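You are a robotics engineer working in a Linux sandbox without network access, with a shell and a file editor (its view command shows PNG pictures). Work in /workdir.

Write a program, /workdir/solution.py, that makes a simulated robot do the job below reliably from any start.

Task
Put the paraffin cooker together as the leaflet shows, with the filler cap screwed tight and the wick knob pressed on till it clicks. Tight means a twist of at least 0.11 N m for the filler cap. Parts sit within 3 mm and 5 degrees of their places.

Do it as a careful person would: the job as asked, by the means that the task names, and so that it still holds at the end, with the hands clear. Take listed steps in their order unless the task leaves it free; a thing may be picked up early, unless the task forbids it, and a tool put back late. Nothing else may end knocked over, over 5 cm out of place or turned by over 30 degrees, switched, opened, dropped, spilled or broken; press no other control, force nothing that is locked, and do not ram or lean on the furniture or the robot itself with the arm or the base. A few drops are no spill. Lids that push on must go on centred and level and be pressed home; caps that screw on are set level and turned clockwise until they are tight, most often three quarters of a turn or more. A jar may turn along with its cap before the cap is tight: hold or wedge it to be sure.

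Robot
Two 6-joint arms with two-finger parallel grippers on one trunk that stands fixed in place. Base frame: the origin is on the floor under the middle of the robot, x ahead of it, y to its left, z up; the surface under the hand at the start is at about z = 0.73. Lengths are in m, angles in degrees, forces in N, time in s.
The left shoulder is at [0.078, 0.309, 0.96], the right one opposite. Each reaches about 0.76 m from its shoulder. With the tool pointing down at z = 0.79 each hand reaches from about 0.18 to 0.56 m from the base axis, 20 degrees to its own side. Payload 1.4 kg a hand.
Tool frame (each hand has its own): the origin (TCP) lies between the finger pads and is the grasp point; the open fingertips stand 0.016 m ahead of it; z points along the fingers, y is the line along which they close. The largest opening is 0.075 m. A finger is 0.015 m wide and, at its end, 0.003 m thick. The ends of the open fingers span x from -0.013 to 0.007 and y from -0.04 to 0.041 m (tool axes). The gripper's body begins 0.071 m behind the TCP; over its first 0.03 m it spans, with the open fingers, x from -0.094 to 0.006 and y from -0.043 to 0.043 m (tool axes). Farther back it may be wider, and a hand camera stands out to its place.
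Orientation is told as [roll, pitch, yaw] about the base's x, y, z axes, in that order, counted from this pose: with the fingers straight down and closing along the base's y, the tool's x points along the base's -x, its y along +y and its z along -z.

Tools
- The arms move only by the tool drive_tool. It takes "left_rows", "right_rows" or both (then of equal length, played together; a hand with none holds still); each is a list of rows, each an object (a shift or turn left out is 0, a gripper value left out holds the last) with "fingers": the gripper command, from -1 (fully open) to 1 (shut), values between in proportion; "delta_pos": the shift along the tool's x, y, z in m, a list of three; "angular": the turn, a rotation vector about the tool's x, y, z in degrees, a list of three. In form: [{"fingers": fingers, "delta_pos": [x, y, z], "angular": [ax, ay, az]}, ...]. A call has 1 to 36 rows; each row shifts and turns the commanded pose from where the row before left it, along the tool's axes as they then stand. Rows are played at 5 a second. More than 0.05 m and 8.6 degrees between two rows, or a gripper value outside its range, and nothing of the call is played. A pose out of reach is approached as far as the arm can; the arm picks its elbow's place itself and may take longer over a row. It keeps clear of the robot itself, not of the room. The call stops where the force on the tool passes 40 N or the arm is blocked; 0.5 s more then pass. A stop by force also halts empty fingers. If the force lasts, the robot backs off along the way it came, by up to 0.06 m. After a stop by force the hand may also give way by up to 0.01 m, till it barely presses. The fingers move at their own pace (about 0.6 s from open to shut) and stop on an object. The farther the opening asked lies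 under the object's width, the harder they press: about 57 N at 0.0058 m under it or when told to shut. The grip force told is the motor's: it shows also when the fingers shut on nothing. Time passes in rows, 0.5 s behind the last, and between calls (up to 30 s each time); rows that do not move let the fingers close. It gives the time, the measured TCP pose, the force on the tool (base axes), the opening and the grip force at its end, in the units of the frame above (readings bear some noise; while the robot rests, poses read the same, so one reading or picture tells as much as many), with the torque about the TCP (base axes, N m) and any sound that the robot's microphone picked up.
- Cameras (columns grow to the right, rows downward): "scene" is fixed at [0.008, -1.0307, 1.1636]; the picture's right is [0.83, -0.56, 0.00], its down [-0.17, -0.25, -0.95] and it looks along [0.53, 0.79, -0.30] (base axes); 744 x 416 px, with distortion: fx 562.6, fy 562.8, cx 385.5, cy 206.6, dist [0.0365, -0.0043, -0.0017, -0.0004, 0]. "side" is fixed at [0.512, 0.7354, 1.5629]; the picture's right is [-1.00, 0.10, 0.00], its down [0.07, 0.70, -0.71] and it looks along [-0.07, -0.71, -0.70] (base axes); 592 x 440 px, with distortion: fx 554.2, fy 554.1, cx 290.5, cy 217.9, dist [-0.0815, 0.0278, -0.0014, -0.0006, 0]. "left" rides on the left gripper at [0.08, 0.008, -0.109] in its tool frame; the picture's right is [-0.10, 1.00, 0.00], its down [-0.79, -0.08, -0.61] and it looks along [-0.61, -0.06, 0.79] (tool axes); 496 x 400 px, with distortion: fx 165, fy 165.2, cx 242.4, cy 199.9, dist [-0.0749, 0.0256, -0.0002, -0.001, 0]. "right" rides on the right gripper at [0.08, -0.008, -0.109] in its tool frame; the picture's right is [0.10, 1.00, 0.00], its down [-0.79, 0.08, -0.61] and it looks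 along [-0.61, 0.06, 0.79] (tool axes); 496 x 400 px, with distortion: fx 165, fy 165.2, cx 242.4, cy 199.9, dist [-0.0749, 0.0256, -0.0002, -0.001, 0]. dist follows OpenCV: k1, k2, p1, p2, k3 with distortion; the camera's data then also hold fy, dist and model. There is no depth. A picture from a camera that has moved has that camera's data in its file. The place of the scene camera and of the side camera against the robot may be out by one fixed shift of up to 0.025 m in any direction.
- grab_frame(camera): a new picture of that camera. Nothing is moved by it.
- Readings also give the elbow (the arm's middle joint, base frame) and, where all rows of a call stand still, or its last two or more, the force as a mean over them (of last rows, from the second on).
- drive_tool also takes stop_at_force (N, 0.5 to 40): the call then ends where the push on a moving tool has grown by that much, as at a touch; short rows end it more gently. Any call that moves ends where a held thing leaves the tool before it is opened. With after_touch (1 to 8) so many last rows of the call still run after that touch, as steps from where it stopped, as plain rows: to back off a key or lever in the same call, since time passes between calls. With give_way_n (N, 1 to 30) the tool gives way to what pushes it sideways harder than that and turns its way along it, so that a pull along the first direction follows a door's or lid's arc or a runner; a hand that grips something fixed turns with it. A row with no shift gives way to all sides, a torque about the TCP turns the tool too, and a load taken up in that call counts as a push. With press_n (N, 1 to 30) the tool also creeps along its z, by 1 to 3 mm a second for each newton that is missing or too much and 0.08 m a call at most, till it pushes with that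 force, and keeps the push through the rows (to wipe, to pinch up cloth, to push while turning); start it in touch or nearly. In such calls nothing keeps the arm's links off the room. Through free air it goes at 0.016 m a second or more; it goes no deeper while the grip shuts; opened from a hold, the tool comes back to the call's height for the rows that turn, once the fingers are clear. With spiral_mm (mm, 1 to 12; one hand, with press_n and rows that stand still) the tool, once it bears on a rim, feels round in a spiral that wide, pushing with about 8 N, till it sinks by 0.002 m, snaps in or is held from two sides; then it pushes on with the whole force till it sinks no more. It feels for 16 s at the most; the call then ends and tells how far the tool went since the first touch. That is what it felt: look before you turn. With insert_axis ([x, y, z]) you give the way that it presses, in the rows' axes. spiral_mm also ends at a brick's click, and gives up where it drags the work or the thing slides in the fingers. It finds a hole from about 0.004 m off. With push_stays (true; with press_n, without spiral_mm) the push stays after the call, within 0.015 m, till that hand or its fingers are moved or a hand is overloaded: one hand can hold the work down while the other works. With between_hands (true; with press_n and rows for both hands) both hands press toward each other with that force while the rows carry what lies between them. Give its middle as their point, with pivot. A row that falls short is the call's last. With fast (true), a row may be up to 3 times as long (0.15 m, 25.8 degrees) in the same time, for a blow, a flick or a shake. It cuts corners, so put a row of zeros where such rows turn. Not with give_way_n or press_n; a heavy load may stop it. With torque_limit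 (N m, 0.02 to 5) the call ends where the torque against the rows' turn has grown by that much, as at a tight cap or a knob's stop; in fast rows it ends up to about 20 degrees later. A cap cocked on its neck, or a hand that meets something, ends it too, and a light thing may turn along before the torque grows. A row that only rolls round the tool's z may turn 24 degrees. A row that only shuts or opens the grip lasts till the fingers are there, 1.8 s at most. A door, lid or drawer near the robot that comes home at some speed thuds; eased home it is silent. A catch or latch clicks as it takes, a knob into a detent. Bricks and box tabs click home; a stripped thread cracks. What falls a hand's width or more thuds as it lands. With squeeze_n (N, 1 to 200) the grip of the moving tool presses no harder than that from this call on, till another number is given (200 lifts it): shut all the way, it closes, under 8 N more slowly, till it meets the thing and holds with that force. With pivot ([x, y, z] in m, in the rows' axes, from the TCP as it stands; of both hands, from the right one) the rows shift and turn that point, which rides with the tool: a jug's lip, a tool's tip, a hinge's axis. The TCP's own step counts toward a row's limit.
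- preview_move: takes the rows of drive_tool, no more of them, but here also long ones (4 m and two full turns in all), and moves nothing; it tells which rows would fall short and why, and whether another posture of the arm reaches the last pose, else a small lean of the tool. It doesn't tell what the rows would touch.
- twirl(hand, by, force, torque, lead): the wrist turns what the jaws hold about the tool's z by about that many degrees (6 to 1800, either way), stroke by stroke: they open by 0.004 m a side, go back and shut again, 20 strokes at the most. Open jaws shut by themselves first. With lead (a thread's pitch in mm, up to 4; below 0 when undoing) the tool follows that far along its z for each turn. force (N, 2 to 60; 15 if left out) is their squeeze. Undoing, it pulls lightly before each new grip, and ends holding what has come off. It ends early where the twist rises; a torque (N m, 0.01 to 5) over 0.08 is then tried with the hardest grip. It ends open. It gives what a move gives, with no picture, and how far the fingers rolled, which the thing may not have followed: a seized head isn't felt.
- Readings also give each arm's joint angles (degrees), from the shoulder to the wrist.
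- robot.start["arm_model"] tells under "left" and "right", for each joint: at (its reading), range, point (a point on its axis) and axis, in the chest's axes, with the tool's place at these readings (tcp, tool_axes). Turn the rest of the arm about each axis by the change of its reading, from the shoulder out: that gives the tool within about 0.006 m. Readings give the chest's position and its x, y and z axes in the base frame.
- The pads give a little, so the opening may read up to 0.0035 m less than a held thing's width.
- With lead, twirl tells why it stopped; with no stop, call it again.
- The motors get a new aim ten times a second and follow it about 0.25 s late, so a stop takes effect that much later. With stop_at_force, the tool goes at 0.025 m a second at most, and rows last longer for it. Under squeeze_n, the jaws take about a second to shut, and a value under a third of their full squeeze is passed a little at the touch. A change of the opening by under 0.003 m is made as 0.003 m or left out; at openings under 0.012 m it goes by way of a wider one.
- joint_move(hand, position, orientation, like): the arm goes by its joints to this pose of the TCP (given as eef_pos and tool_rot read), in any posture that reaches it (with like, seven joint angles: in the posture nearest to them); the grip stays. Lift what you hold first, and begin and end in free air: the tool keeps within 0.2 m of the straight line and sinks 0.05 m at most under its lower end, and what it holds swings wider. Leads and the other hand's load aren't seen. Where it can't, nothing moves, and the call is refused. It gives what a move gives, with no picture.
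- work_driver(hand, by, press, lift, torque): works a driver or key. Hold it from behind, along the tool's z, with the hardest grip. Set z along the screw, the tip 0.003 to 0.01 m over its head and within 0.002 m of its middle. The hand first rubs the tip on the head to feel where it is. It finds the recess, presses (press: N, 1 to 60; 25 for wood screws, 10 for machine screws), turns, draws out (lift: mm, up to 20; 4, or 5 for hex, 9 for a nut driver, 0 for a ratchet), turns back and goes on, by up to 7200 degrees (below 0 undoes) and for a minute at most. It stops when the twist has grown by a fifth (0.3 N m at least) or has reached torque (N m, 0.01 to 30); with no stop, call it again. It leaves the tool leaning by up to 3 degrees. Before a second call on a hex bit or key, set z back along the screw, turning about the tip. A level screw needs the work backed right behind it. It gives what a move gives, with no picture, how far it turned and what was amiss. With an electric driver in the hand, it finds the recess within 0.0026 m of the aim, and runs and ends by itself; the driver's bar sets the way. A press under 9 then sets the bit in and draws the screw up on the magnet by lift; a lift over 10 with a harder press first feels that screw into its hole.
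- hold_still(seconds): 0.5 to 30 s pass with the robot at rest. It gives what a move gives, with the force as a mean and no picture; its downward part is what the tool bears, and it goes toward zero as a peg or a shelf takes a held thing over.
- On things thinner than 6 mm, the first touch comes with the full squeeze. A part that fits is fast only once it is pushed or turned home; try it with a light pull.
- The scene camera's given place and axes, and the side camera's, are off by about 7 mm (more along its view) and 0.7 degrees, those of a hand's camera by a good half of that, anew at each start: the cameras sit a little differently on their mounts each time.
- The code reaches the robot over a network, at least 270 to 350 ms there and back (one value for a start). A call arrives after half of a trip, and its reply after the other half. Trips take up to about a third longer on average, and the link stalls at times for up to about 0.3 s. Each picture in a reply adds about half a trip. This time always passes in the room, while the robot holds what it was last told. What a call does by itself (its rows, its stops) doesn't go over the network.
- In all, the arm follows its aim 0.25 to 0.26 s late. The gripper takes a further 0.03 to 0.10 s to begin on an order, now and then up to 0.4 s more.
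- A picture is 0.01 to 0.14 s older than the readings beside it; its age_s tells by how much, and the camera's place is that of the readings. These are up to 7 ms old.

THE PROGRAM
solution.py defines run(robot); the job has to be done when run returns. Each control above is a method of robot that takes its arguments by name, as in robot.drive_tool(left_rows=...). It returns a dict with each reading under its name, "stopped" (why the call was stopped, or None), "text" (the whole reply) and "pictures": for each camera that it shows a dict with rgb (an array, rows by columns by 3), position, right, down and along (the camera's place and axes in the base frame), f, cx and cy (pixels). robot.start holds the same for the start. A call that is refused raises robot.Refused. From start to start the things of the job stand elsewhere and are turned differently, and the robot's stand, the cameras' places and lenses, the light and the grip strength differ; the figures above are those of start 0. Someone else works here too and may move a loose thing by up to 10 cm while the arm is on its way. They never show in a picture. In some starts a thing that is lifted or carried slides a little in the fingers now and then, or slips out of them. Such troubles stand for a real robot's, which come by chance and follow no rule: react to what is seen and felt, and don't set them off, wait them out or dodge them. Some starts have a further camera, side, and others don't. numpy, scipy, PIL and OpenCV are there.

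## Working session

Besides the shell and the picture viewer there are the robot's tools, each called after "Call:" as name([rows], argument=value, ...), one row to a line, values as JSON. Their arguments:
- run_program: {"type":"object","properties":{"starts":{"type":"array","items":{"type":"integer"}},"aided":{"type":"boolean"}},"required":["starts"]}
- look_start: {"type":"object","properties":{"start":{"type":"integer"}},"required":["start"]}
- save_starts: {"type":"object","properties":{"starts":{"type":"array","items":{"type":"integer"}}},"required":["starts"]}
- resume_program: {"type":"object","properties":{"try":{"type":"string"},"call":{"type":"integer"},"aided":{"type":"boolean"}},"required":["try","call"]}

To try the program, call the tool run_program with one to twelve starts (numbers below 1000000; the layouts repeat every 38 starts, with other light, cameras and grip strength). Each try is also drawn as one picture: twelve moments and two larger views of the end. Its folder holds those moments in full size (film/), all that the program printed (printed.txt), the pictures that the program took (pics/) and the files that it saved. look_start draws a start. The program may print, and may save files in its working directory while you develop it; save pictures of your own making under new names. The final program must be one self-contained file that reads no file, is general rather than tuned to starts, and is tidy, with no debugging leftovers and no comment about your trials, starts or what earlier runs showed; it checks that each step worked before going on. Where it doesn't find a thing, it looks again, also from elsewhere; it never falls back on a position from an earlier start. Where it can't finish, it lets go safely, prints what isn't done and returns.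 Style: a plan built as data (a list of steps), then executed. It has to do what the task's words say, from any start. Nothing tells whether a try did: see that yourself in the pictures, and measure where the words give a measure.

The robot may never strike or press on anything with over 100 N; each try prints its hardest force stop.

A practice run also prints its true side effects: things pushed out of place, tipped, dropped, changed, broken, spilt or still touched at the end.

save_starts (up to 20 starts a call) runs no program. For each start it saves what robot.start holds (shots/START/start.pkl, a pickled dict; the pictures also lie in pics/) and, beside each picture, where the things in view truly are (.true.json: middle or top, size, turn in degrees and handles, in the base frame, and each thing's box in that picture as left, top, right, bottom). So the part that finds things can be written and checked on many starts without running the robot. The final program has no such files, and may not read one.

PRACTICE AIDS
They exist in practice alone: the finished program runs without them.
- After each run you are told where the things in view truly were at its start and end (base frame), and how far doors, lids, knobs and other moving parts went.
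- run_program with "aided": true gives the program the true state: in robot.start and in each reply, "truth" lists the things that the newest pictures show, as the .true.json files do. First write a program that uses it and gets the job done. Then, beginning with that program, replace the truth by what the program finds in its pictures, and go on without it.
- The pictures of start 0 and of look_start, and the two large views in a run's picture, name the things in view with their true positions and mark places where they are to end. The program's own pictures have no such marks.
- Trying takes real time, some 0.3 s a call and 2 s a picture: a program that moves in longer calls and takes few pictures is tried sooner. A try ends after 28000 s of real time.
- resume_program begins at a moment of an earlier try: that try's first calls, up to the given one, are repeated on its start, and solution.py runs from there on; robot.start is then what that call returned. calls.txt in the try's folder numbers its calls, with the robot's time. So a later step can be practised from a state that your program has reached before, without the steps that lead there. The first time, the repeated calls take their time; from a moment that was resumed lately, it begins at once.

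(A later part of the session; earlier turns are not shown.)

```bash
cd /workdir; cat src/scene.py
```

```text
# --------------------------------------------------------------------------- the scene

# Places of the tool from which the table is seen: x, y, heading and lean (degrees).
VIEWS = {'left': [(0.27, 0.40, 15, 12), (0.42, 0.32, 40, 22), (0.35, 0.30, -55, 30), (0.50, 0.20, -30, 28),
                  (0.28, 0.18, -5, 28), (0.36, 0.05, -55, 20), (0.33, 0.00, 25, 18)],
         'right': [(0.25, -0.50, 0, 20), (0.36, -0.48, 30, 33), (0.45, -0.35, -15, 30), (0.33, -0.30, -10, 10),
                   (0.42, -0.28, 45, 15), (0.45, -0.02, 25, 25), (0.30, -0.08, -15, 18)]}
VIEW_HEIGHTS = (0.96, 1.0)
OTHER_VIEWS = [(0.06, 0.05, -20), (-0.03, -0.06, 20)]
WORKTOP = (0.13, 0.85, -0.72, 0.56)
FOUND = 0.27
ON_TABLE, NUDGED, SLID = spread_of(4, 0.1, 0.05, 2), spread_of(4, 0.1, 0.1, 3), spread_of(3, 4, 4, 2)


class Moved(Trouble):
    """A thing has to be looked for."""


def on_table(x, y, turn=0.0):
    return frame((x, y, TABLE), rot_z(turn))


def around(place, reach):
    return place[0] - reach, place[0] + reach, place[1] - reach, place[1] + reach


class Scene:
    """What is known about the things on the table, and how more is found out."""

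    def __init__(self, robot, parts):
        self.hands = [Hand(robot, 'left'), Hand(robot, 'right')]
        self.parts = parts
        self.legs = [part for part in parts if part.kind is LEG]
        self.top = next(part for part in parts if part.kind is TOP)
        self.tank, self.rack = Thing('tank', TANK), Thing('leg rack', RACK)
        self.others = [Thing('candle pack', PACK), Thing('leaflet', LEAFLET), Thing('second leaflet', LEAFLET)]
        self.tracker = Tracker(self.hands, [self.tank, self.rack, *parts, *self.others])
        self.trusted, self.table = set(), None
        for hand in self.hands:
            self.tracker.seat_camera(hand.first_shot)

    def other(self, hand):
        return self.hands[hand is self.hands[0]]

    def placed(self, *but):
        return [(t.world, t.kind) for t in self.tracker.known() if t not in but and not isinstance(t.parent, Hand)]

    def room(self, hand, *but, parked=False, extra=()):
        """What is in this hand's way, with the other hand where it is or else parked."""
        other = self.other(hand)
        stand = hand.footing(hand.errors) @ frame(TABLE * UP)
        return Room([*self.placed(*but), *extra, (stand, ROBOT_STAND)],
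                    other.balls(other.rest_joints if parked else other.joints, other.load))

    def go(self, hand, T):
        hand.travel(self.room(hand), hand.joints_for(T))

    def park(self, hand):
        if span(hand.command, hand.chain(hand.rest_joints)[0])[0] > 0.02:
            hand.travel(self.room(hand), hand.rest_joints)

    # ----- following known things

    def shoot(self, hand):
        shot = hand.shoot()
        self.tracker.arrive(hand, shot.reading)
        return shot

    def follow(self, shot, thing, least=0.35, slack=None):
        """Takes in where a picture shows a thing, which may have shifted by about `slack`."""
        fit = self.tracker.measure(shot, thing)
        if slack is not None:
            loose = self.tracker.measure(shot, thing, slack)
            if loose.count >= 15 and loose.quality > max(fit.quality + (0.08 if fit.surprise < 5 else -0.05), 0.45):
                moved = self.rack if thing.parent is self.rack else thing
                self.tracker.loosen(moved, slack, moved.kind.middle)
                fit = loose
        fit.good = fit.count >= 15 and fit.quality > least and fit.surprise < 5
        if fit.good:
            self.tracker.accept(fit)
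        return fit

    def look(self, hand, *wanted):
        """Takes a picture; the wanted things have to be about where they are thought to be."""
        shot, gone = self.shoot(hand), []
        for thing in wanted:
            held = isinstance(thing.parent, Hand)
            fit = self.follow(shot, thing, slack=SLID if held else NUDGED)
            if not fit.good and fit.count >= 15 and not held:
                gone.append(thing)
        for thing in (self.tank, *self.parts):
            if thing not in wanted and not thing.lost and thing.parent is None:
                if np.linalg.norm(thing.place - shot.camera[:3, 3]) < 0.36:
                    fit = self.follow(shot, thing, 0.45)
                    if fit.count >= 25 and fit.quality < 0.2 and thing not in self.trusted:
                        gone.append(thing)
        for thing in gone:
            (self.rack if thing.parent is self.rack else thing).lose()
        if gone:
            raise Moved(f'the {gone[0].name} is not where it was')
        return shot

    def settle(self, shots, *things):
        """Fits things to many pictures, the clearest fits first; gives how many were good."""
        left = [(shot, thing) for shot in shots for thing in things]
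        left = [(s, t) for s, t in left if np.linalg.norm(t.place - s.camera[:3, 3]) < 0.42 + 1.5 * t.kind.radius]
        left.sort(key=lambda pair: np.linalg.norm(pair[1].place - pair[0].camera[:3, 3]))
        count = len(left)
        for least in (0.62, 0.55, 0.48, 0.4):
            for shot, thing in list(left):
                self.tracker.arrive(shot.arm, shot.reading)
                if self.follow(shot, thing, least).good:
                    left.remove((shot, thing))
        return count - len(left)

    # ----- finding things

    def views(self, offset=(0, 0, 0)):
        """The views that a free hand can take, shifted by x, y and a turn in degrees."""
        found = []
        for hand in self.hands:
            room = self.room(hand, parked=True)
            for x, y, yaw, lean in VIEWS[hand.name] if hand.held is None else ():
                for z in VIEW_HEIGHTS:
                    T = frame((x + offset[0], y + offset[1], z), attitude((yaw + offset[2]) * DEG, lean * DEG))
                    q, reach = hand.posture(T)
                    if reach > 0 and hand.gap(room, q, hand.load) > 0.012:
                        found.append((hand, T))
                        break
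        return found

    def survey(self, views):
        shots = []
        for hand, T in views:
            self.park(self.other(hand))
            if hand.opening < WIDEST - 0.005:
                hand.jaws(WIDEST)
            with contextlib.suppress(NoWay):
                self.go(hand, T)
                shots.append(self.shoot(hand))
        return shots

    def find_tank(self, shots):
        """Finds the two big green things, and from them how the arms and their cameras are off."""
        places = [T for _, T in likely_places([Clues(shot, []) for shot in shots], GREEN_RING, WORKTOP, 0.01)]
        first = places[0]
        second = next((T for T in places if span(first, T)[0] > 0.17), None)
        if second is None:
            return False
        self.tank.kind, before = BARE_TANK, self.tracker.state()

        def agreement(pair):
            qualities = []
            for thing, T in zip((self.tank, self.top), pair):
                self.tracker.put(thing, None, T, spread_of(12, 0.1, 0.05, 0.1))
            for thing in (self.tank, self.top):
                fits = [self.tracker.measure(shot, thing) for shot in shots]
                qualities += sorted([fit.quality for fit in fits if fit.count > 60] + [0] * 4)[-4:]
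            return np.mean(qualities)

        agreement(max([(first, second), (second, first)], key=agreement))
        good = self.settle(shots, self.tank, self.top)
        self.tank.kind = TANK
        self.find_heading(self.tank, TANK, shots, 360)
        if good > 8 and self.settle(shots, self.tank) > 3:
            return True
        self.tracker.restore(before)
        return False

    def find_heading(self, thing, kind, shots, period):
        """Turns a thing about its axis to where the pictures show its details and the parts on it."""
        clues, turns = [Clues(shot, []) for shot in shots], np.arange(-period / 2, period / 2, 2) * DEG
        shapes = [(kind, np.eye(4)), *((part.kind, part.pose) for part in self.parts
                                       if part.parent is thing and part.kind in (KNOB, CAP))]
        values = [sum(scores(clues, shape, (turned(thing.world, turn) @ pose)[None])[0] for shape, pose in shapes)
                  for turn in turns]
        self.tracker.turn(thing, turns[np.argmax(values)])
        self.tracker.loosen(thing, spread_of(0, 0, 0, 2))
        return max(values)

    def find(self, thing, shots, area=WORKTOP, turns=(0,)):
        """Searches pictures for a thing that stands on the table."""
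        kind = {RACK: FULL_RACK, TANK: TANK_BODY}.get(thing.kind, thing.kind)
        known = [t for t in self.tracker.known() if t.parent is not thing and not isinstance(t.parent, Hand)]
        clues, room = [Clues(shot, known) for shot in shots], Room([(t.world, t.kind) for t in known])
        step = np.clip(kind.radius / 8, 0.003, 0.005)
        for value, T in likely_places(clues, kind, area, step, [on_table(0, 0, turn * DEG) for turn in turns]):
            if value > FOUND and room.clearance(np.c_[apply(T, kind.core), np.zeros(len(kind.core))]) > 0:
                self.tracker.put(thing, None, T, ON_TABLE)
                break
        else:
            return False
        if thing.kind in (TANK, POT_STAND):
            self.find_heading(thing, thing.kind, shots, 360 if thing is self.tank else 90)
        if thing is self.rack and self.legs[0].pose is None:
            thing.kind = FULL_RACK
            self.settle(shots, thing)
            thing.kind = RACK
            for leg, at in zip(self.legs, RACK_HOLES):
                self.tracker.put(leg, thing, frame(np.r_[at, IN_RACK[2]] * MM), spread_of(0.4, 0.2, 0.5, 0.1))
            return True
        if thing not in self.others:
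            self.settle(shots, thing)
        return True

    def look_for(self, thing):
        """Looks for a thing near where it was last, then all over the table from other places."""
        turns = range(-80, 91, 10) if thing is self.rack else (0,)
        if thing.pose is not None:
            last = np.r_[thing.place[:2], TABLE]

            def clearness(view):
                X = apply(inverse(view[1] @ view[0].eye), last + np.array(ring(0.08, 0, 0, 8))[:, :3])
                return (~view[0].first_shot.blocked(X) / (X * X).sum(1)).sum()

            views = sorted(self.views(), key=clearness)[-3:]
            shots = self.survey(sorted(views, key=lambda view: view[0].side))
            if self.find(thing, shots, around(last, 0.16), turns):
                if np.linalg.norm(thing.place - last) < 0.005:
                    self.trusted.add(thing)
                return
        for offset in OTHER_VIEWS:
            if self.find(thing, self.survey(self.views(offset)), WORKTOP, turns):
                return
        raise Trouble(f'the {thing.name} is not to be found')

    def take_stock(self):
        """Finds everything on the table."""
        shots = []
        for offset in [(0, 0, 0), *OTHER_VIEWS]:
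            shots += self.survey(self.views(offset))
            if self.find_tank(shots):
                break
        else:
            raise Trouble('the tank is not to be found')
        pack, *leaflets = self.others
        for leaflet in leaflets:
            self.find(leaflet, shots, (0.5, 1.0, -0.4, 1.0))
        loose = [part for part in self.parts if part.kind not in (TOP, LEG)]
        for thing in [self.rack, pack, *sorted(loose, key=lambda part: -part.kind.radius)]:
            self.find(thing, shots)
        self.find_lost()
        self.table = ConvexHull([thing.place[:2] for thing in (self.tank, *self.parts)]).equations

    def find_lost(self):
        for thing in (self.tank, self.rack, *self.parts):
            if thing.lost:
                self.look_for(thing)
```

```bash
cd /workdir; cat src/work.py
```

```text
# --------------------------------------------------------------------------- handling parts

LEANS = np.array([0, 10, 20, 28, 35, 42, 48, 54, 62, 70]) * DEG
BACK_LEANS = np.array([-10, -20, -28]) * DEG
TIPPING_LEANS = np.arange(-84, 87, 5) * DEG
ROLLS = np.outer([15, 30, 60, 90], [-1, 1]).ravel() * DEG
YAWS = np.arange(24) * 15 * DEG
HOVER = 0.012
# Where a part is tried round its seat: mm along and across the camera's line of sight.
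PROBES = [(0, 0), (0, 0), (-1, 0), (1, 0), (0, -1), (0, 1), (0, 0), (-2, 0), (2, 0), (-1, -1.5), (1, 1.5)]


class Seat:
    """A place for a part on the thing `base`, or on the table; in mm.

    The part's foot clears everything at `over`, meets the seat's rim at `mouth` and ends at `floor`.
    It may have any of the headings `turns`.
    """

    def __init__(self, base, at, over=0, mouth=0, floor=0, turns=YAWS):
        self.base, self.at, self.turns = base, np.array([*at, 0]) * MM, turns
        self.over, self.mouth, self.floor = over * MM, mouth * MM, floor * MM
        self.rise = self.over + HOVER - self.floor

    def frame(self, height):
        return (on_table(0, 0) if self.base is None else self.base.world) @ frame(self.at + height * UP)

    def height(self, hand):
        """How high the foot of the part in a hand is."""
        return apply(inverse(self.frame(0)), hand.foot[:3, 3])[2]


class Way:
    """Which hand takes an upright part, and how. It is let go in the frame `landing` and stays in `rest`."""

    landing = rest = np.eye(4)

    def __init__(self, hand, grip, lean, yaw, cost=0.0):
        self.hand, self.grip, self.lean, self.yaw, self.cost = hand, grip, lean, yaw, cost

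    def tool(self, part):
        return self.grip.tool(part.place, self.yaw + (heading(part.world) if part.kind.keyed else 0), self.lean)

    def clearing(self, kind, T):
        """The shift that takes the open fingers off a part that has the frame T."""
        return (kind.height - self.grip.tip + HOVER) * UP


class Tipping(Way):
    """How a hand takes a fallen part that has the frame T, to set it down with the frame `landing`.

    `taking` is the tool's frame for that; the hold is made shallower where the fingertips would meet the table.
    """

    def __init__(self, hand, grip, lean, T, taking, landing, rest):
        super().__init__(hand, grip, lean, 0)
        self.landing, self.rest, self.held = landing, rest, inverse(taking) @ T
        for part in (T, on_table(0, 0) @ landing):
            tool = part @ inverse(self.held)
            low = apply(tool, FINGERTIP)[:, 2].min() - abs(tool[2, 1]) * (grip.opening / 2 + 0.003)
            self.held = inverse(shifted(tool, max(TABLE + 0.0025 - low, 0) * UP)) @ part

    def tool(self, part):
        return part.world @ inverse(self.held)

    def clearing(self, kind, T):
        if self.grip.offset.any():
            return T[:3, 2] * np.sign(self.grip.tip - kind.middle[2]) * 0.035
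        return (apply(T, kind.balls[:, :3])[:, 2].max() - apply(T @ inverse(self.held), FINGERTIP)[:, 2].min() + HOVER) * UP


def fingertips_on(point, yaw, lean):
    """The tool's frame that sets the shut fingers' lowest edge on a point."""
    R = attitude(yaw, lean)
    corners = FINGERTIP @ R.T
    over = corners[:, 2] - corners[:, 2].min()
    lowest = np.average(corners - over[:, None] * UP, 0, np.exp(-over / 0.003))
    return frame(point - lowest, R)


def raking(kind, foot, toward, R, held):
    """The tool's frame, with axes R, that puts the end of a held leg against the back of a part."""
    axis, rim = R @ held[:3, 2], 2 * kind.bulk[0, 5]
    touch = foot - (kind.radius + LEG.radius) * toward + rim * UP
    return frame(touch - axis * (rim - 0.006) / axis[2] - R @ held[:3, 3], R)


class Handling(Scene):
    """Taking parts and setting them down."""

    def __init__(self, robot, parts):
        super().__init__(robot, parts)
        self.setbacks = collections.Counter()

    # ----- choosing

    def ways(self, part, seat, start=None):
        """The ways of taking a part, from `start` if that is given, to a seat; the easiest first."""
        kind, found = part.kind, []
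        for hand in self.hands:
            room = self.room(hand, part, parked=True)
            for grip in kind.grips:
                yaws, load = YAWS[::6] if grip.square else YAWS, hand.bare(grip.opening)
                for lean in LEANS if seat.base else (*BACK_LEANS, *LEANS):
                    def strains(T, rise):
                        turn = heading(T) if kind.keyed else 0
                        return np.array([hand.strain(room, rising(grip.tool(T[:3, 3], turn + yaw, lean), rise), load)
                                         for yaw in yaws])

                    total = strains(part.world if start is None else start, kind.height - grip.tip + HOVER)
                    if np.isfinite(total).any():
                        setting = strains(seat.frame(seat.floor), seat.rise)
                        total += np.resize(setting.reshape(-1, len(yaws) // 4 if kind.keyed else 1).min(0), len(yaws))
                        cost = total.min() + 1.5 * (lean - 0.15) ** 2 + (0, 1.5, np.inf)[self.setbacks[part, hand, lean]]
                        found.append(Way(hand, grip, lean, yaws[total.argmin()], cost))
        return sorted((way for way in found if np.isfinite(way.cost)), key=lambda way: way.cost)

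    def free_seats(self, part, near, lying=False):
        """Where a part can stand for a while; open places near a point come first."""
        if part.kind is LEG and not lying:
            seats = [Seat(self.rack, at, *IN_RACK) for at in RACK_HOLES]
            seats += [Seat(self.tank, at, *IN_SOCKET) for at in SOCKETS]
            return sorted((seat for seat in seats if not self.is_taken(seat, part)),
                          key=lambda seat: (seat.base is self.tank, np.linalg.norm(seat.frame(0)[:3, 3] - near)))
        room, places = Room(self.placed(part)), []
        for x, y in np.mgrid[WORKTOP[0]:WORKTOP[1]:0.03, WORKTOP[2]:WORKTOP[3]:0.03].reshape(2, -1).T:
            gap = self.room_round(room, part, (x, y, TABLE)) if (self.table @ (x, y, 1)).max() < 0 else 0
            if gap > 0.025:
                places.append((np.hypot(x - near[0], y - near[1]) - 1.5 * min(gap, 0.08), x, y))
        return [Seat(None, (x / MM, y / MM)) for _, x, y in sorted(places)]

    def is_taken(self, seat, but=None):
        return any(leg is not but and leg.parent is seat.base and np.linalg.norm((leg.pose[:3, 3] - seat.at)[:2]) < 0.01
                   for leg in self.legs)

    @staticmethod
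    def room_round(room, part, foot):
        """How far a part standing here keeps from everything else."""
        outline = np.array(ring(part.kind.radius, 0.012, 0, 16) + ring(0.6 * part.kind.radius, 0.012, 0))
        return room.clearance(outline + np.r_[foot, 0], table=False)

    # ----- taking

    def take(self, part, way):
        hand, grip = way.hand, way.grip
        self.setbacks[part, hand, way.lean] += 1
        self.park(self.other(hand))
        hand.jaws(grip.opening)
        self.go(hand, shifted(way.tool(part), way.clearing(part.kind, part.world)))
        self.look(hand, part)
        hand.glide(shifted(way.tool(part), way.clearing(part.kind, part.world)))
        if not hand.lower(way.tool(part)):
            raise Trouble(f'the fingers met something on the way down to the {part.name}')
        self.look(hand, part)
        hand.glide(way.tool(part))
        hand.jaws(0.0)
        if not grip.holds(hand.opening):
            hand.jaws(grip.opening)
            self.tracker.loosen(part, NUDGED)
            raise Trouble(f'the fingers missed the {part.name}')
        lift = HOVER + (0 if part.parent is None else 0.025)
        self.tracker.reparent(part, hand)
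        hand.held, hand.way = part, way
        self.setbacks.clear()
        self.centre_in_hand(hand, spread_of(0.4, 0.3, 0.7, 0.7))
        hand.glide(shifted(hand.tool, lift * UP), step=0.005)

    def centre_in_hand(self, hand, spread):
        """The held part may have shifted, but the fingers keep it in their middle."""
        part = hand.held
        back = inverse(part.pose)
        pinch, across = apply(back, PINCH), back[:3, 1]
        self.tracker.loosen(part, spread, pinch)
        self.tracker.loosen_along(part, across * 0.002)
        axis = pinch[2] * UP
        row = np.zeros(len(self.tracker.cov))
        row[part.slots] = np.r_[across, np.cross(axis, across)]
        self.tracker.constrain(row, -apply(part.pose, axis)[1] - hand.way.grip.offset[1], 0.0005)

    # ----- setting down

    def aim_at(self, hand, seat):
        """A function that gives the tool's frame for each height of the held part over a seat."""
        def aim(turn):
            return lambda height: turned(seat.frame(height), turn) @ hand.way.landing @ inverse(hand.held.pose)

        room, load = self.room(hand, parked=True), hand.bare(hand.way.grip.release)
        aims = [aim(turn) for turn in seat.turns[::6 if hand.held.kind.keyed and seat.base else 1]]
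        strains = [hand.strain(room, rising(aim(seat.floor), seat.rise), load, 0) for aim in aims]
        if not np.isfinite(min(strains)):
            raise NoWay(f'the {hand.name} hand cannot bring the {hand.held.name} there')
        return aims[np.argmin(strains)]

    def set_down(self, hand, seat):
        part, base, aim = hand.held, [seat.base] if seat.base else [], self.aim_at(hand, seat)
        self.park(self.other(hand))
        self.go(hand, aim(seat.over + HOVER))
        self.tracker.loosen(part, spread_of(0.3, 0.3, 0.4, 0.2))
        self.look(hand, *base, part)
        if part.kind is TOP and base:
            self.hover(hand, seat)
            self.find_sockets(hand)
        aim = self.hover(hand, seat)
        hand.heard = ''
        for off in PROBES if base else PROBES[:2]:
            hand.lower(aim(seat.mouth + 0.005))
            self.look(hand, *base)
            self.feed(hand, seat, aim, rot_z(heading(hand.tool)) @ np.r_[off, 0] * MM)
            if seat.height(hand) < max(seat.floor + 0.0035, seat.mouth - 0.01):
                return self.let_go(hand, seat)
            if base:
                self.caught_on_rim(hand, seat)
            hand.glide(shifted(hand.tool, max(seat.mouth + 0.016 - seat.height(hand), 0.004) * UP), step=0.005)
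            self.look(hand, *base, part)
        hand.glide(aim(seat.over + HOVER), step=0.005)
        raise Trouble(f'the {part.name} does not go into its place')

    def hover(self, hand, seat):
        """Holds the part level over its seat; gives the aim for it."""
        aim = self.aim_at(hand, seat)
        if span(hand.tool, aim(seat.over + HOVER))[1] > 10 * DEG:
            self.go(hand, aim(seat.over + HOVER))
        hand.glide(aim(seat.over + HOVER))
        return aim

    @staticmethod
    def feed(hand, seat, aim, off):
        """Lowers the part into its seat, taking out on the way what the joints' friction adds sideways."""
        trim = off
        for height in seat.mouth + np.array([4, 3, 2, 1]) * MM if seat.base else ():
            hand.slide(hand.reading_for(shifted(aim(height), trim)), 0.002)
            miss = (seat.frame(0)[:3, 3] + off - hand.held.place) * [1, 1, 0]
            trim = trim + np.clip(0.7 * miss, -0.0008, 0.0008)
        bottom = seat.floor - 0.005
        if hand.touch_down(shifted(aim(max(seat.mouth - 0.007, bottom)), trim)):
            hand.touch_down(shifted(aim(bottom), trim), 0.006)

    def caught_on_rim(self, hand, seat):
        """A part that bears on its seat's rim tells its height, which the camera cannot tell from its distance."""
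        part, gap = hand.held, seat.mouth - seat.height(hand)
        self.centre_in_hand(hand, spread_of(0.5, 0.5, 1, 0.5))
        self.tracker.loosen_along(part, unit(apply(inverse(part.pose), hand.eye[:3, 3])) * 0.003)
        if abs(gap) < 0.005:
            self.tracker.constrain((self.tracker.sensitivity(part) - self.tracker.sensitivity(seat.base))[2], gap, 0.0005)
        self.tracker.loosen(seat.base, spread_of(0.5, 0, 0, 0.3))

    def let_go(self, hand, seat):
        part, way, foot = hand.held, hand.way, hand.foot
        clearing = way.clearing(part.kind, part.world) + 0.003 * UP
        if seat.base is not None:
            self.tracker.loosen(seat.base, spread_of(0.7, 0, 0, 0.5))
        hand.slide(hand.reading)
        hand.jaws(way.grip.release)
        hand.held = None
        if seat.base is None:
            self.tracker.put(part, None, on_table(*foot[:2, 3], heading(foot)) @ way.rest, ON_TABLE)
        else:
            turn = heading(inverse(seat.base.world) @ foot)
            self.tracker.put(part, seat.base, frame(seat.at + seat.floor * UP, rot_z(turn)), spread_of(0.5, 0.7, 0.5, 1))
        hand.glide(shifted(hand.tool, clearing), step=0.006)

    def find_sockets(self, hand):
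        """The other hand looks under the held top to see how its sockets stand."""
        part, other = hand.held, self.other(hand)
        other.jaws(WIDEST)
        room, views = self.room(other), []
        for far, bearing, aside, lean in itertools.product((0.21, 0.25, 0.3), YAWS, (-0.6, 0, 0.6), (62, 72)):
            R = attitude(bearing + aside, lean * DEG)
            T = frame(part.place - far * rot_z(bearing)[:, 0] + 0.008 * UP - R @ other.eye[:3, 3], R)
            cost = other.strain(room, [T], other.load, 8) + 8 * far + 0.5 * abs(aside) + span(other.tool, T)[0]
            views += [(cost, T)] if np.isfinite(cost) else []
        looks = 0
        for _, T in sorted(views, key=lambda view: view[0]):
            try:
                self.go(other, T)
            except NoWay:
                continue
            shot, looks = self.look(other, self.tank), looks + 1
            if self.find_heading(part, TOP_SOCKETS, [shot], 90) > 0.2:
                part.kind = TOP_ASIDE
                good = self.follow(shot, part).good
                part.kind = TOP
                if good:
                    return self.park(other)
            if looks == 4:
                break
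        raise Trouble("the top's sockets are not to be seen")

    # ----- fallen parts

    def tippings(self, part, T, rest, rolls=(0,)):
        """The ways of taking a fallen part with the frame T so as to leave it tilted by `rest`; the easiest first.

        The fingers close across its axis: on a level line, or on one rolled about the axis.
        """
        kind, falls, tilt, found = part.kind, part.kind.falls, tilt_of(T), []
        tipped = rest < tilt - 30 * DEG
        bearings = YAWS[::2] if np.sin(tilt) < 0.2 else [np.arctan2(T[1, 2], T[0, 2])]
        frames = [frame(T[:3, 3], rot_z(bearing) @ rot_y(tilt)) for bearing in bearings]
        if kind is LEG:
            frames.append(frames[0] @ frame(kind.height * UP, rot_x(np.pi)))
        rooms = {hand: self.room(hand, part, parked=True, extra=[(T, kind)]) for hand in self.hands}
        for grip, sense, lean, spare, roll in itertools.product(
                falls.grips, (1, -1), TIPPING_LEANS, {0, falls.spare * tipped}, rolls):
            last_lean = lean + sense * (tilt - rest - spare)
            if max(abs(lean) * np.cos(roll), abs(last_lean) * tipped * (0.7 if kind is LEG else 1)) > 57 * DEG:
                continue
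            R = rot_y(-tilt) @ attitude(np.pi * (sense < 0), lean)
            hold = frame(grip.tip * UP + R @ (grip.offset - PINCH), R)
            for lying, (hand, room) in itertools.product(frames, rooms.items()):
                rolled = turned(lying, roll)
                landing = kind.resting(rest + spare) @ inverse(rolled if tipped else lying) @ T
                way = Tipping(hand, grip, lean, T, rolled @ hold, landing, kind.resting(rest))
                tool = T @ inverse(way.held)
                if not roll or span(tool, rolled @ hold)[0] < 0.007:
                    way.cost = (hand.strain(room, [tool, shifted(tool, way.clearing(kind, T))], hand.bare(grip.opening), 1)
                                + (lean - 0.1) ** 2 + (last_lean - 0.1) ** 2 + 0.4 * bool(spare) + abs(roll)
                                + 0.3 * falls.grips.index(grip) * (not grip.offset.any())
                                + 1.5 * self.setbacks[part, hand, lean])
                    found.append(way)
        return sorted((way for way in found if np.isfinite(way.cost)), key=lambda way: way.cost)

    def tipping_plan(self, part, rest, rolls):
        """A way to take a fallen part and a seat to leave it on, tilted by `rest`; or None."""
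        seats, plans = self.free_seats(part, part.place * [0, 0.8, 1] + [0.45, 0, 0], rest > 0), []
        if part.kind is not LEG or rest:
            seats = seats[:60:3]
        elif any(other.parent is not self.tank for other in self.parts[:self.parts.index(self.legs[0])]):
            seats = [seat for seat in seats if seat.base is self.rack]
        for way in self.tippings(part, part.world, rest, rolls)[:40]:
            hand, setting = way.hand, way.landing @ inverse(way.held)
            room, bare = self.room(hand, part, parked=True), hand.bare(way.grip.release)
            for seat, turn in itertools.product(seats, YAWS[::2]):
                foot = turned(seat.frame(seat.floor), turn)
                load = bare if seat.base else hand.laden(way.grip.release, part.kind, way.held)
                cost = way.cost + hand.strain(room, rising(foot @ setting, seat.rise), load, 3)
                plans += [(cost, way, seat, turn, foot @ way.rest)] if np.isfinite(cost) else []
            if len({plan[1] for plan in plans}) == 4:
                break
        tried = set()
        for _, way, seat, turn, T in sorted(plans, key=lambda plan: plan[0]):
            if not rest:
                return way, seat
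            if (seat, turn) not in tried and len(tried) < 120:
                tried.add((seat, turn))
                if any(after.cost < 5 for after in self.tippings(part, T, part.kind.falls.lesser(rest))):
                    return way, Seat(None, seat.at[:2] / MM, turns=[turn])
        return None

    def tip_up(self, part):
        """Turns a fallen part about a quarter turn toward upright, or else lays it where there is room for that."""
        falls = part.kind.falls
        tilt = min(falls.tilts, key=lambda tilt: abs(tilt - tilt_of(part.world)))
        plans = []
        for rolls, rest in itertools.product(([0], ROLLS), (falls.lesser(tilt), tilt)):
            plans += filter(None, [self.tipping_plan(part, rest, rolls)])
            if plans and plans[-1][0].cost < 5:
                break
        if not plans:
            raise Trouble(f'the fallen {part.name} cannot be taken where it lies')
        way, seat = min(plans, key=lambda plan: plan[0].cost)
        self.take(part, way)
        self.set_down(way.hand, seat)

    # ----- going by stages

    def bring_nearer(self, part, seat):
        """Moves a part to where it can be taken to its seat from."""
        middle = (part.place + seat.frame(0)[:3, 3]) / 2
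        for stage in self.free_seats(part, middle * [0.8, 1, 1])[:12]:
            first = self.ways(part, stage)
            if not first:
                continue
            if self.ways(part, seat, stage.frame(stage.floor)):
                self.take(part, first[0])
                return self.set_down(first[0].hand, stage)
        self.rake(part, seat)

    def rake_goals(self, part, seat):
        """Places on straight, free lines from a part where a hand could take it; the best first."""
        things, goals = Room(self.placed(part)), []
        least = min(self.room_round(things, part, part.place), 0.008)
        for bearing in np.arange(105, 256, 15) * DEG:
            for far in np.arange(0.02, 0.17, 0.02):
                goal = part.place + far * rot_z(bearing)[:, 0]
                if self.room_round(things, part, goal) < least:
                    break
                ways = self.ways(part, seat, frame(goal))
                if ways:
                    goals.append((ways[0].cost + 20 * far, goal))
                    if ways[0].cost < 4.5:
                        break
        return [goal for _, goal in sorted(goals, key=lambda entry: entry[0])]

    def rake_plan(self, part, seat):
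        """A goal for the part, a leg with its hole and the way to take it, and the hand's attitude for raking."""
        holes = {leg: Seat(self.rack, leg.pose[:2, 3] / MM, *IN_RACK) for leg in self.legs if leg.parent is self.rack}
        takes = [(leg, way) for leg in holes for way in self.ways(leg, holes[leg]) if way.lean > 25 * DEG]
        for goal in self.rake_goals(part, seat)[:10]:
            plans = []
            for leg, way in takes:
                hand, held = way.hand, inverse(way.grip.tool(np.zeros(3), 0, way.lean))
                room, load = self.room(hand, part, leg, parked=True), hand.laden(way.grip.width, LEG, held)
                outward = np.arctan2(*(part.place - hand.base)[1::-1])
                for aside, slant in itertools.product(np.arange(-40, 41, 10) * DEG, np.array([10, 20, 30]) * DEG):
                    R = attitude(outward + aside, way.lean + slant)
                    poses = [raking(part.kind, foot, unit(goal - part.place), R, held) for foot in
                             np.linspace(part.place - 0.012 * unit(goal - part.place), goal, 4)]
                    cost = hand.strain(room, [*poses, *rising(poses[0], part.kind.height + HOVER)], load, 3)
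                    if np.isfinite(cost) and hand.sees(poses[0], part.place):
                        plans.append((cost + way.cost + 2 * slant, goal, leg, holes[leg], way, R))
            if plans:
                return min(plans, key=lambda plan: plan[0])[1:]
        raise Trouble(f'the {part.name} is out of reach')

    def rake(self, part, seat):
        """Draws a part within reach, stroke by stroke, with a leg that then goes back into the rack."""
        goal, leg, hole, way, R = self.rake_plan(part, seat)
        hand, height = way.hand, (part.kind.height + HOVER) * UP

        def behind(gap):
            toward = unit(goal - part.place)
            return raking(part.kind, part.place - gap * toward, toward, R, leg.pose)

        self.take(leg, way)
        self.go(hand, shifted(behind(0.012), height))
        self.look(hand, leg)
        if not hand.lower(behind(0.012)):
            raise Trouble(f'the leg met something on the way down to the {part.name}')
        for _ in range(8):
            self.look(hand, part, leg)
            left = goal - part.place
            stroke = min(np.linalg.norm(left), 0.03)
            if stroke < 0.012:
                break
            hand.glide(behind(0.005), step=0.005)
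            hand.slide(hand.reading_for(behind(-stroke)), 0.004)
            hand.slide(hand.reading_for(behind(0.005 - stroke)), 0.004)
            self.tracker.put(part, None, shifted(part.world, stroke * unit(left)), ON_TABLE)
        hand.glide(shifted(hand.tool, height), step=0.006)
        self.set_down(hand, hole)
```

```bash
cd /workdir; cat src/job.py; cat src/devlog.py src/xr.py src/x4.py
```

```text
# --------------------------------------------------------------------------- the job

class Step:
    """What to do with which part. `heights` are a seat's over, mouth and floor on the tank, in mm."""

    def __init__(self, action, name, kind=None, places=(), heights=()):
        self.action, self.name, self.kind, self.places, self.heights = action, name, kind, places, heights


MIDDLE = [(0, 0)]
PLAN = [
    Step('put in', 'filler strainer', STRAINER, [NECK], (79, 78.4, 56)),
    Step('put in', 'wick knob', KNOB, [SPINDLE], (86, 86, 72)),
    Step('click', 'wick knob'),
    Step('put in', 'filler cap', CAP, [NECK], (89, 88, 74.5)),
    Step('screw', 'filler cap'),
    Step('put in', 'wick carrier', CARRIER, MIDDLE, (83, 74, 50)),
    Step('put in', 'inner flame tube', INNER_TUBE, MIDDLE, (90, 88, 72)),
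    Step('put in', 'outer flame tube', OUTER_TUBE, MIDDLE, (158, 74, 66)),
    Step('put in', 'burner jacket', JACKET, MIDDLE, (158, 75, 66)),
    Step('put in', 'flame spreader', SPREADER, MIDDLE, (161, 157, 147)),
    *(Step('put in', f'leg {number}', LEG, SOCKETS, IN_SOCKET) for number in (1, 2, 3, 4)),
    Step('put in', 'cooker top', TOP, MIDDLE, (177, 175, 163)),
    Step('put in', 'pot stand', POT_STAND, MIDDLE, (194, 192, 178)),
]
ATTEMPTS = 8
TIGHT, MOST_TURN, CAP_DOWN = 0.22, 1100 * DEG, 69 * MM
SOCKET_GRIP, CAP_GRIP = Grip(19, 59, gap=7), Grip(34, 81.5, gap=6)


class Job(Handling):
    def __init__(self, robot):
        super().__init__(robot, [Thing(step.name, step.kind) for step in PLAN if step.kind])
        self.clicked = False

    def carry_out(self, step):
        part = next(part for part in self.parts if part.name == step.name)
        action = {'put in': self.put_in, 'click': self.click, 'screw': self.screw}[step.action]
        for attempt in range(1, ATTEMPTS + 1):
            try:
                self.find_lost()
                return action(part, step)
            except Trouble as trouble:
                if attempt == ATTEMPTS:
                    raise
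                print(f'{step.action} {step.name}: {trouble}; trying again')
                self.free_hands(part if isinstance(trouble, Moved) else None)

    def free_hands(self, keep=None):
        """Sets down what is held, but for `keep`, and takes the fingers off what they touch."""
        for hand in self.hands:
            if hand.held is None:
                self.back_off(hand)
        for hand in self.hands:
            tries = 0
            for seat in self.free_seats(hand.held, hand.held.place, tilt_of(hand.way.rest) > 0) if hand.held not in (None, keep) else ():
                try:
                    self.set_down(hand, seat)
                except NoWay:
                    continue
                except Trouble:
                    tries += 1
                if hand.held is None or tries == 4:
                    break

    def back_off(self, hand):
        room = self.room(hand)
        if room.clearance(hand.balls(hand.joints, hand.load)) < 0.008:
            hand.slide(hand.reading)
            hand.jaws(min(hand.opening + 0.012, WIDEST))
            hand.glide(shifted(hand.tool, 0.03 * UP), step=0.006)

    # ----- the actions

    def put_in(self, part, step):
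        if part.parent is self.tank:
            return
        seats = [Seat(self.tank, at, *step.heights) for at in step.places]
        seat = max((seat for seat in seats if not self.is_taken(seat, part)),
                   key=lambda seat: np.linalg.norm(seat.frame(0)[:3, 3] - self.hands[0].base))
        if not isinstance(part.parent, Hand):
            ways = self.ways(part, seat)
            if not ways:
                self.bring_nearer(part, seat)
                ways = self.ways(part, seat)
            if not ways:
                raise Trouble(f'no hand can bring the {part.name} to its place')
            self.take(part, ways[0])
        hand = part.parent
        self.set_down(hand, seat)
        self.clicked |= part.kind is KNOB and 'snap' in hand.heard
        low, high = self.heights_seen(hand, part, seat.floor, seat.mouth)
        if low < max(0.25, high - 0.15):
            part.pose = shifted(part.pose, (seat.mouth - seat.floor) * UP)
            self.tracker.reparent(part, None)
            if high < 0.45:
                part.lose()
            raise Trouble(f'the {part.name} is not seen in its place')

    def heights_seen(self, hand, part, *heights):
        """How well a new picture shows a part on the tank at each of these heights; it is left at the first."""
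        shot, qualities = self.shoot(hand), []
        self.follow(shot, self.tank, slack=NUDGED)
        for height in heights[::-1]:
            part.pose = frame(np.r_[part.pose[:2, 3], height], part.pose[:3, :3])
            fit = self.tracker.measure(shot, part)
            qualities.append(fit.quality if fit.count >= 15 else 0.4)
        return qualities[::-1]

    def click(self, knob, _):
        """Presses the knob down with shut fingers till it is heard to click."""
        if self.clicked:
            return

        def pose(height, angles):
            return fingertips_on(knob.place + (knob.kind.height + height) * UP, *angles)

        options = []
        for hand in self.hands:
            room = self.room(hand, knob, parked=True)
            options += [(hand.strain(room, rising(pose(0, angles), 0.02), hand.bare(0)) + 2 * angles[1] ** 2
                         + 0.5 * (self.room(hand).clearance(hand.balls(hand.joints, hand.load)) > 0.03), hand, angles)
                        for angles in itertools.product(YAWS, LEANS)]
        cost, hand, angles = min(options, key=lambda option: option[0])
        if not np.isfinite(cost):
            raise Trouble('no hand reaches the knob')
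        self.park(self.other(hand))
        self.go(hand, pose(0.015, angles))
        self.look(hand, self.tank)
        hand.jaws(0.0)
        hand.heard = ''
        hand.glide(pose(0.005, angles))
        hand.touch_down(pose(-0.006, angles))
        hand.press(range(8, 41, 4), lambda: 'snap' in hand.heard)
        self.clicked = 'snap' in hand.heard
        hand.glide(shifted(hand.tool, 0.015 * UP), step=0.005)
        self.tracker.loosen(self.tank, spread_of(0.7, 0, 0, 0.5))
        if not self.clicked:
            raise Trouble('the knob did not click')

    def on_tank(self, grip, at, yaw, lean):
        return grip.tool(apply(self.tank.world, np.r_[at, 0] * MM), yaw, lean)

    def screw_plan(self, cap):
        """A hand, socket, heading and lean that hold the tank, and the other hand's lean and stroke."""
        yaws, best = np.arange(-180, 180, 10) * DEG, (np.inf,)
        for holder in self.hands:
            turner, room = self.other(holder), self.room(holder, parked=True)
            holds = []
            for at in sorted(SOCKETS, key=lambda at: np.linalg.norm(np.subtract(at, NECK)))[2:]:
                for lean in LEANS[4::2]:
                    holds.append(min((holder.strain(room, rising(self.on_tank(SOCKET_GRIP, at, yaw, lean), 0.03),
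                                                    holder.bare(SOCKET_GRIP.opening), 3), at, yaw, lean) for yaw in YAWS))
            for strain, *hold in (hold for hold in holds if np.isfinite(hold[0])):
                room = self.room(turner, cap)
                room.other = holder.balls(holder.posture(self.on_tank(SOCKET_GRIP, *hold))[0], holder.bare(0.019))
                for lean in LEANS[:6]:
                    free = [np.isfinite(turner.strain(room, rising(self.on_tank(CAP_GRIP, NECK, yaw, lean), 0.025),
                                                      turner.bare(CAP_GRIP.opening), 3)) for yaw in yaws]
                    runs = [list(run) for good, run in itertools.groupby(range(len(yaws)), free.__getitem__) if good]
                    stroke = yaws[max(runs, key=len, default=[0])]
                    if len(stroke) > 3:
                        cost = 0.3 * strain + 20 / min(len(stroke) - 1, 14) + lean
                        cut = max(len(stroke) - 13, 0) // 2
                        best = min(best, (cost, holder, hold, lean, stroke[cut:len(stroke) - cut][::-1]),
                                   key=lambda plan: plan[0])
        if not np.isfinite(best[0]):
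            raise Trouble('the hands cannot hold the tank and turn the cap at once')
        return best[1:]

    def screw(self, cap, _):
        """One hand holds the tank by a socket while the other turns the cap, stroke by stroke."""
        holder, hold, lean, stroke = self.screw_plan(cap)
        turner, first, length = self.other(holder), stroke[0], stroke[0] - stroke[-1]

        def pose(turn):
            return self.on_tank(CAP_GRIP, NECK, first - turn, lean)

        def progress():
            return length / 2 + wrap(first - length / 2 - heading(turner.tool))

        self.park(turner)
        self.close_round(holder, SOCKET_GRIP, lambda: self.on_tank(SOCKET_GRIP, *hold))
        self.tracker.loosen(self.tank, spread_of(1, 0, 0, 1))
        self.close_round(turner, CAP_GRIP, lambda: pose(0))
        for strokes_left in range(int(MOST_TURN / length), -1, -1):
            tight = self.twist_cap(turner, pose, progress, length)
            turner.slide(turner.reading)
            turner.jaws(CAP_GRIP.opening)
            self.tracker.loosen(self.tank, spread_of(0.7, 0, 0, 0.5))
            if tight or not strokes_left:
                break
            turner.play([turner.reading_for(pose(turn)) for turn in np.linspace(progress(), 0, int(length / DEG / 7) + 1)])
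            turner.rest()
            self.look(turner, self.tank)
            turner.glide(pose(0))
            turner.jaws(0.0)
        turner.glide(shifted(turner.tool, 0.025 * UP), step=0.006)
        holder.slide(holder.reading)
        holder.jaws(SOCKET_GRIP.opening)
        holder.glide(shifted(holder.tool, 0.03 * UP), step=0.006)
        self.tracker.loosen(self.tank, spread_of(1.5, 0, 0, 1))
        if not tight:
            raise Trouble('the cap does not get tight')
        low, high = self.heights_seen(turner, cap, CAP_DOWN, CAP_DOWN + 0.006)
        if low < high - 0.1:
            raise Trouble('the cap is not seen to be down on its neck')

    def close_round(self, hand, grip, pose):
        """Grips something on the tank."""
        hand.jaws(grip.opening)
        self.go(hand, shifted(pose(), 0.025 * UP))
        self.look(hand, self.tank)
        hand.glide(shifted(pose(), 0.025 * UP))
        if not hand.lower(pose()):
            raise Trouble(f'the {hand.name} fingers met something on the tank')
        hand.jaws(0.0)
        if not grip.holds(hand.opening):
            raise Trouble(f'the {hand.name} fingers missed their hold on the tank')

    @staticmethod
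    def twist_cap(hand, pose, progress, length):
        """Turns the gripped cap through one stroke; tells whether it got tight.

        Where the twist ends the turn early, the hand goes on in small steps and reads the twist after each.
        """
        def turn_to(turns, **options):
            return hand.play([hand.reading_for(shifted(pose(turn), -(0.0015 + 0.0005 * turn) * UP)) for turn in turns],
                             **options)

        turn = 0
        while turn < length - 5 * DEG:
            if turn_to([*np.arange(turn + 5 * DEG, length, 5 * DEG), length], torque_limit=0.7 * TIGHT):
                break
            turn = progress()
            for _ in range(6):
                turn = min(turn + 4 * DEG, length)
                turn_to([turn] * 2)
                if hand.moment[2] > TIGHT:
                    return True
        return hand.moment[2] > TIGHT


def run(robot):
    job, left = Job(robot), list(PLAN)
    try:
        job.take_stock()
        while left:
            job.carry_out(left[0])
            left.pop(0)
    except (Trouble, robot.Refused) as trouble:
        print(f'Stopped: {trouble}. Not done: ' + ', '.join(f'{step.action} {step.name}' for step in left))
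    try:
        job.free_hands()
        for hand in job.hands:
            job.park(hand)
    except (Trouble, robot.Refused) as trouble:
        print(f'The hands could not be taken clear: {trouble}.')
import pickle, time, sys, traceback
np.set_printoptions(precision=1, suppress=True, linewidth=200)
OUT = open('out.txt', 'w', buffering=1); SHOTS = []; CALLS = [0]; STATE = {'t': 0, 'truth': {}}; T0 = time.time()
def log(*a): print(f'[{CALLS[0]}]', *a, file=OUT)
def _wrap(cls, name, after=None, before=None):
    f = getattr(cls, name)
    def g(self, *a, **k):
        if before: before(self, *a, **k)
        r = f(self, *a, **k)
        if after: after(self, r, *a, **k)
        return r
    setattr(cls, name, g)
class Counted:
    def __init__(s, r): s._r = r; s.start = r.start; s.Refused = r.Refused; s.last = r.start
    def __getattr__(s, n):
        f = getattr(s._r, n)
        def g(*a, **k):
            if n != 'preview_move': flush()
            CALLS[0] += 1; r = f(*a, **k); s.last = r
            if 'time' in r: STATE['t'] = r['time']
            if r.get('truth') and n == 'grab_frame': STATE['truth'] = r['truth']
            odd = [l for l in r['text'].split('\n') if not (l.startswith(('left_', 'right_', 'chest', 'time')) or 'joints allow' in l)]
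            odd = [l for l in odd if not l.startswith('stops so far')]
            if odd and n != 'grab_frame': log('   SAYS', ' | '.join(odd)[:300])
            return r
        return g
def short(t): return t.name.split()[0][:5] if 'tube' in t.name else t.name.replace('leg ', 'leg').split()[-1][:5]
def _shot(self, shot, hand):
    SHOTS.append(dict(n=CALLS[0], hand=hand.name, shot=shot, fits=[], truth=STATE['truth']))
def flush(final=False):
    job = STATE.get('job')
    if job and SHOTS and 'shot' in SHOTS[-1]:
        e = SHOTS[-1]; sh = e.pop('shot'); p = sh.picture
        e.update(png=cv2.imencode('.png', p.rgb.astype('u1'))[1], focal=p.focal, centre=p.centre, dist=p.dist, told=p.told, cam=sh.camera, reading=sh.reading, opening=sh.arm.opening, eye=sh.arm.eye,
                 things={t.name: t.world for t in job.tracker.known()}, errors=sh.arm.errors.copy())
        if e['fits'] and len(e['fits']) < 20: log('   look', e['n'], e['hand'], ' '.join(e['fits']))
def _meas(self, fit, shot, thing, slack=None):
    if SHOTS and 'shot' in SHOTS[-1] and fit.count >= 10:
        SHOTS[-1]['fits'].append(f"{short(thing)}{'~' if slack is not None else ''}:{fit.count}/{fit.quality:.2f}/{fit.surprise:.1f}")
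_wrap(Scene, 'shoot', after=_shot)
_wrap(Scene, '__init__', after=lambda s, r, *a: STATE.update(job=s))
_wrap(Tracker, 'measure', after=_meas)
def rel(job, part, at=None):
    T = inverse(job.tank.world) @ part.world
    return f"{(T[:3,3]-(0 if at is None else at))/MM} tilt {T[:2,2]/DEG} yaw {heading(T)/DEG:.0f}"
def true_of(t):
    c = [x for x in STATE['truth'] if x['name'] == {'tank': 'cooker tank'}.get(t.name, 'cooker leg' if t.kind is LEG else t.name)]
    return min(c, key=lambda x: np.linalg.norm(t.place[:2] - x['centre'][:2])) if c and t.pose is not None else None
def errs(job, *things):
    o = []
    for t in things or job.tracker.known():
        x = true_of(t)
        if x: o.append(f"{short(t)}{np.round(np.r_[t.place[:2] - x['centre'][:2], t.place[2] - x['foot_top_z'][0]] / MM).astype(int).tolist()}".replace(' ', '') + (f"/{wrap(heading(t.world) / DEG - x['yaw'] - 90, 90):.0f}" if t.kind.keyed else '') + (f"T{x['tilt']}" if x['tilt'] else ''))
    return ' '.join(o)
def feel(h): return f"lag {h.lag / MM} F {h.force} Mz {h.moment[2]:.2f} open {h.opening / MM:.1f}"
def held(h): return (rel(STATE['job'], h.held) if h.held and STATE['job'].tank.pose is not None else f'z {h.tool[2, 3] / MM - 730:.1f}') + ' ' + feel(h)
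def stamp(): return f"t {STATE['t']:.0f} real {time.time() - T0:.0f}"
def arms(job): return ' | '.join(f"{h.errors[:6] / DEG} {h.errors[6:9] / MM} {h.errors[9:12] / DEG} {h.errors[16:19] / MM}" for h in job.hands)
_wrap(Scene, 'take_stock', after=lambda s, r: log('STOCK', stamp(), errs(s), 'missing', [t.name for t in s.tracker.things if t.lost], '\n   ', arms(s)))
_wrap(Scene, 'look_for', before=lambda s, t: log('LOOK FOR', t.name), after=lambda s, r, t: log('found', t.place, errs(s, t)))
_wrap(Job, 'carry_out', before=lambda s, step: log('==', step.action, step.name, stamp()))
_wrap(Handling, 'take', before=lambda s, p, w: log(' take', p.name, w.hand.name, f'lean {w.lean / DEG:.0f} yaw {w.yaw / DEG:.0f} cost {w.cost:.1f}'),
      after=lambda s, r, p, w: log(' taken', p.pose[:3, 3] / MM, feel(w.hand), errs(s, p)))
_wrap(Handling, 'set_down', before=lambda s, h, seat: log(' set_down', seat.base and seat.base.name, seat.at / MM))
_wrap(Handling, 'let_go', before=lambda s, h, seat: log(' let_go', held(h)))
_wrap(Handling, 'tipping_plan', after=lambda s, r, p, *a: log(' tip', p.name, p.place / MM, f'tilt {tilt_of(p.world) / DEG:.0f} to', r and (f'{tilt_of(r[0].landing) / DEG:.0f} at {r[1].at / MM}'), errs(s, p), stamp()))
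_wrap(Handling, 'rake_plan', after=lambda s, r, p, seat: log(' rake', p.name, p.place / MM, 'to', r[0] / MM, r[1].name, f'lean {np.arccos(-r[4][2, 2]) / DEG:.0f}'))
_wrap(Handling, 'rake', after=lambda s, r, p, seat: log(' raked', p.place / MM, errs(s, p)))
_wrap(Hand, 'slide', after=lambda h, r, *a, **k: STATE.get('dragging') and log('   slide', r, h.tool[:3, 3] / MM, feel(h)))
_wrap(Handling, 'bring_nearer', before=lambda s, p, seat: log(' bring_nearer', p.name))
_wrap(Hand, 'lower', after=lambda h, r, T: r or log('   lower', r, held(h)))
_wrap(Hand, 'touch_down', after=lambda h, r, *a: r or log('   touch', held(h)))
_wrap(Handling, 'caught_on_rim', after=lambda s, r, h, seat: log('   rim', held(h)))
def _put(s, r, part, step):
    flush(); x = true_of(part); k = true_of(s.tank)
    if x and k: log(' TRUE', part.name, np.round(rot_z(-(k['yaw'] + 90) * DEG)[:2, :2] @ np.subtract(x['centre'][:2], k['centre'][:2]) / MM), round(x['foot_top_z'][0] / MM - 730), 'tilt', x['tilt'], 'yaw', x['yaw'] - k['yaw'], errs(s, s.tank))
_wrap(Job, 'heights_seen', after=lambda s, r, *a: log('   seen', np.round(r, 2).tolist()))
_wrap(Job, 'put_in', after=_put)
_wrap(Job, 'click', after=_put)
_wrap(Job, 'screw', after=_put)
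_wrap(Hand, 'play', after=lambda h, r, *a, **k: STATE.get('twisting') and log('   twist', r, f'yaw {heading(h.tool) / DEG:.0f}', feel(h)))
_tw = Job.twist_cap
def _twist(*a):
    STATE['twisting'] = True; r = _tw(*a); STATE['twisting'] = False; return r
Job.twist_cap = staticmethod(_twist)
_print = print
def print(*a, **k):
    if 'file' not in k: log('PRINT', *a)
    _print(*a, **k)
def dump():
    flush(); pickle.dump(SHOTS, open('shots.pkl', 'wb'))
_run = run
def run(robot):
    try:
        _run(Counted(robot))
    except Exception:
        log(traceback.format_exc()); _print(traceback.format_exc()[-600:])
    log('END', stamp()); dump()
def resumed(robot, run, n, held=None):
    S = {e['n']: e for e in pickle.load(open(f'/workdir/runs/{run}/shots.pkl', 'rb')) if 'reading' in e}
    live = robot.start; robot = Counted(robot); robot.start = pickle.load(open('/workdir/shots/0/start.pkl', 'rb'))
    job = Job(robot); H = {h.name: h for h in job.hands}; e = S[n]; CALLS[0] = n
    for h in job.hands: job.tracker.cov[h.slots, h.slots] = np.diag(np.r_[Arm.SPREAD[:22] * 0.12, Arm.SPREAD[22:]] ** 2)
    for x in S.values():
        if x['n'] <= n:
            h = H[x['hand']]; h.errors = x['errors'].copy(); h.mount = inverse(x['reading']) @ x['told']; h.seen_at = x['reading']
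    r = robot._r.hold_still(seconds=0.5)
    for h in job.hands: h.note(r); h.command = h.reading
    T = {t.name: t for t in job.tracker.things}; sp = spread_of(1, .1, .05, .5)
    for name, W in e['things'].items(): job.tracker.put(T[name], None, W, sp)
    for t in job.parts:
        if t.lost or t.name == held: continue
        if t.place[2] > TABLE + 0.03: job.tracker.put(t, job.tank, inverse(job.tank.world) @ t.world, sp / 2)
        elif t.kind is LEG and t.place[2] > TABLE + 0.003: job.tracker.put(t, job.rack, inverse(job.rack.world) @ t.world, sp / 2)
    job.table = ConvexHull([W[:2, 3] for k, W in next(x for x in S.values() if len(x['things']) > 12)['things'].items() if 'leaflet' not in k and 'pack' not in k]).equations
    if held:
        hand = H[e['hand']]; p = T[held]; job.tracker.reparent(p, hand); hand.held = p; hand.way = Way(hand, p.kind.grips[0], 0, 0)
    return job, T
def experiment(f):
    def run(robot):
        try: f(robot)
        except Exception: log(traceback.format_exc()); _print(traceback.format_exc()[-600:])
        log('END', stamp()); dump()
    return run
def joints_told(h): return np.array(h.robot.last[h.name + '_joint angles'])
@experiment
def run(robot):
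    job, T = resumed(robot, '013_start65', 80); L, R = job.hands
    STATE['dragging'] = True
    job.click(T['wick knob'], None)
```

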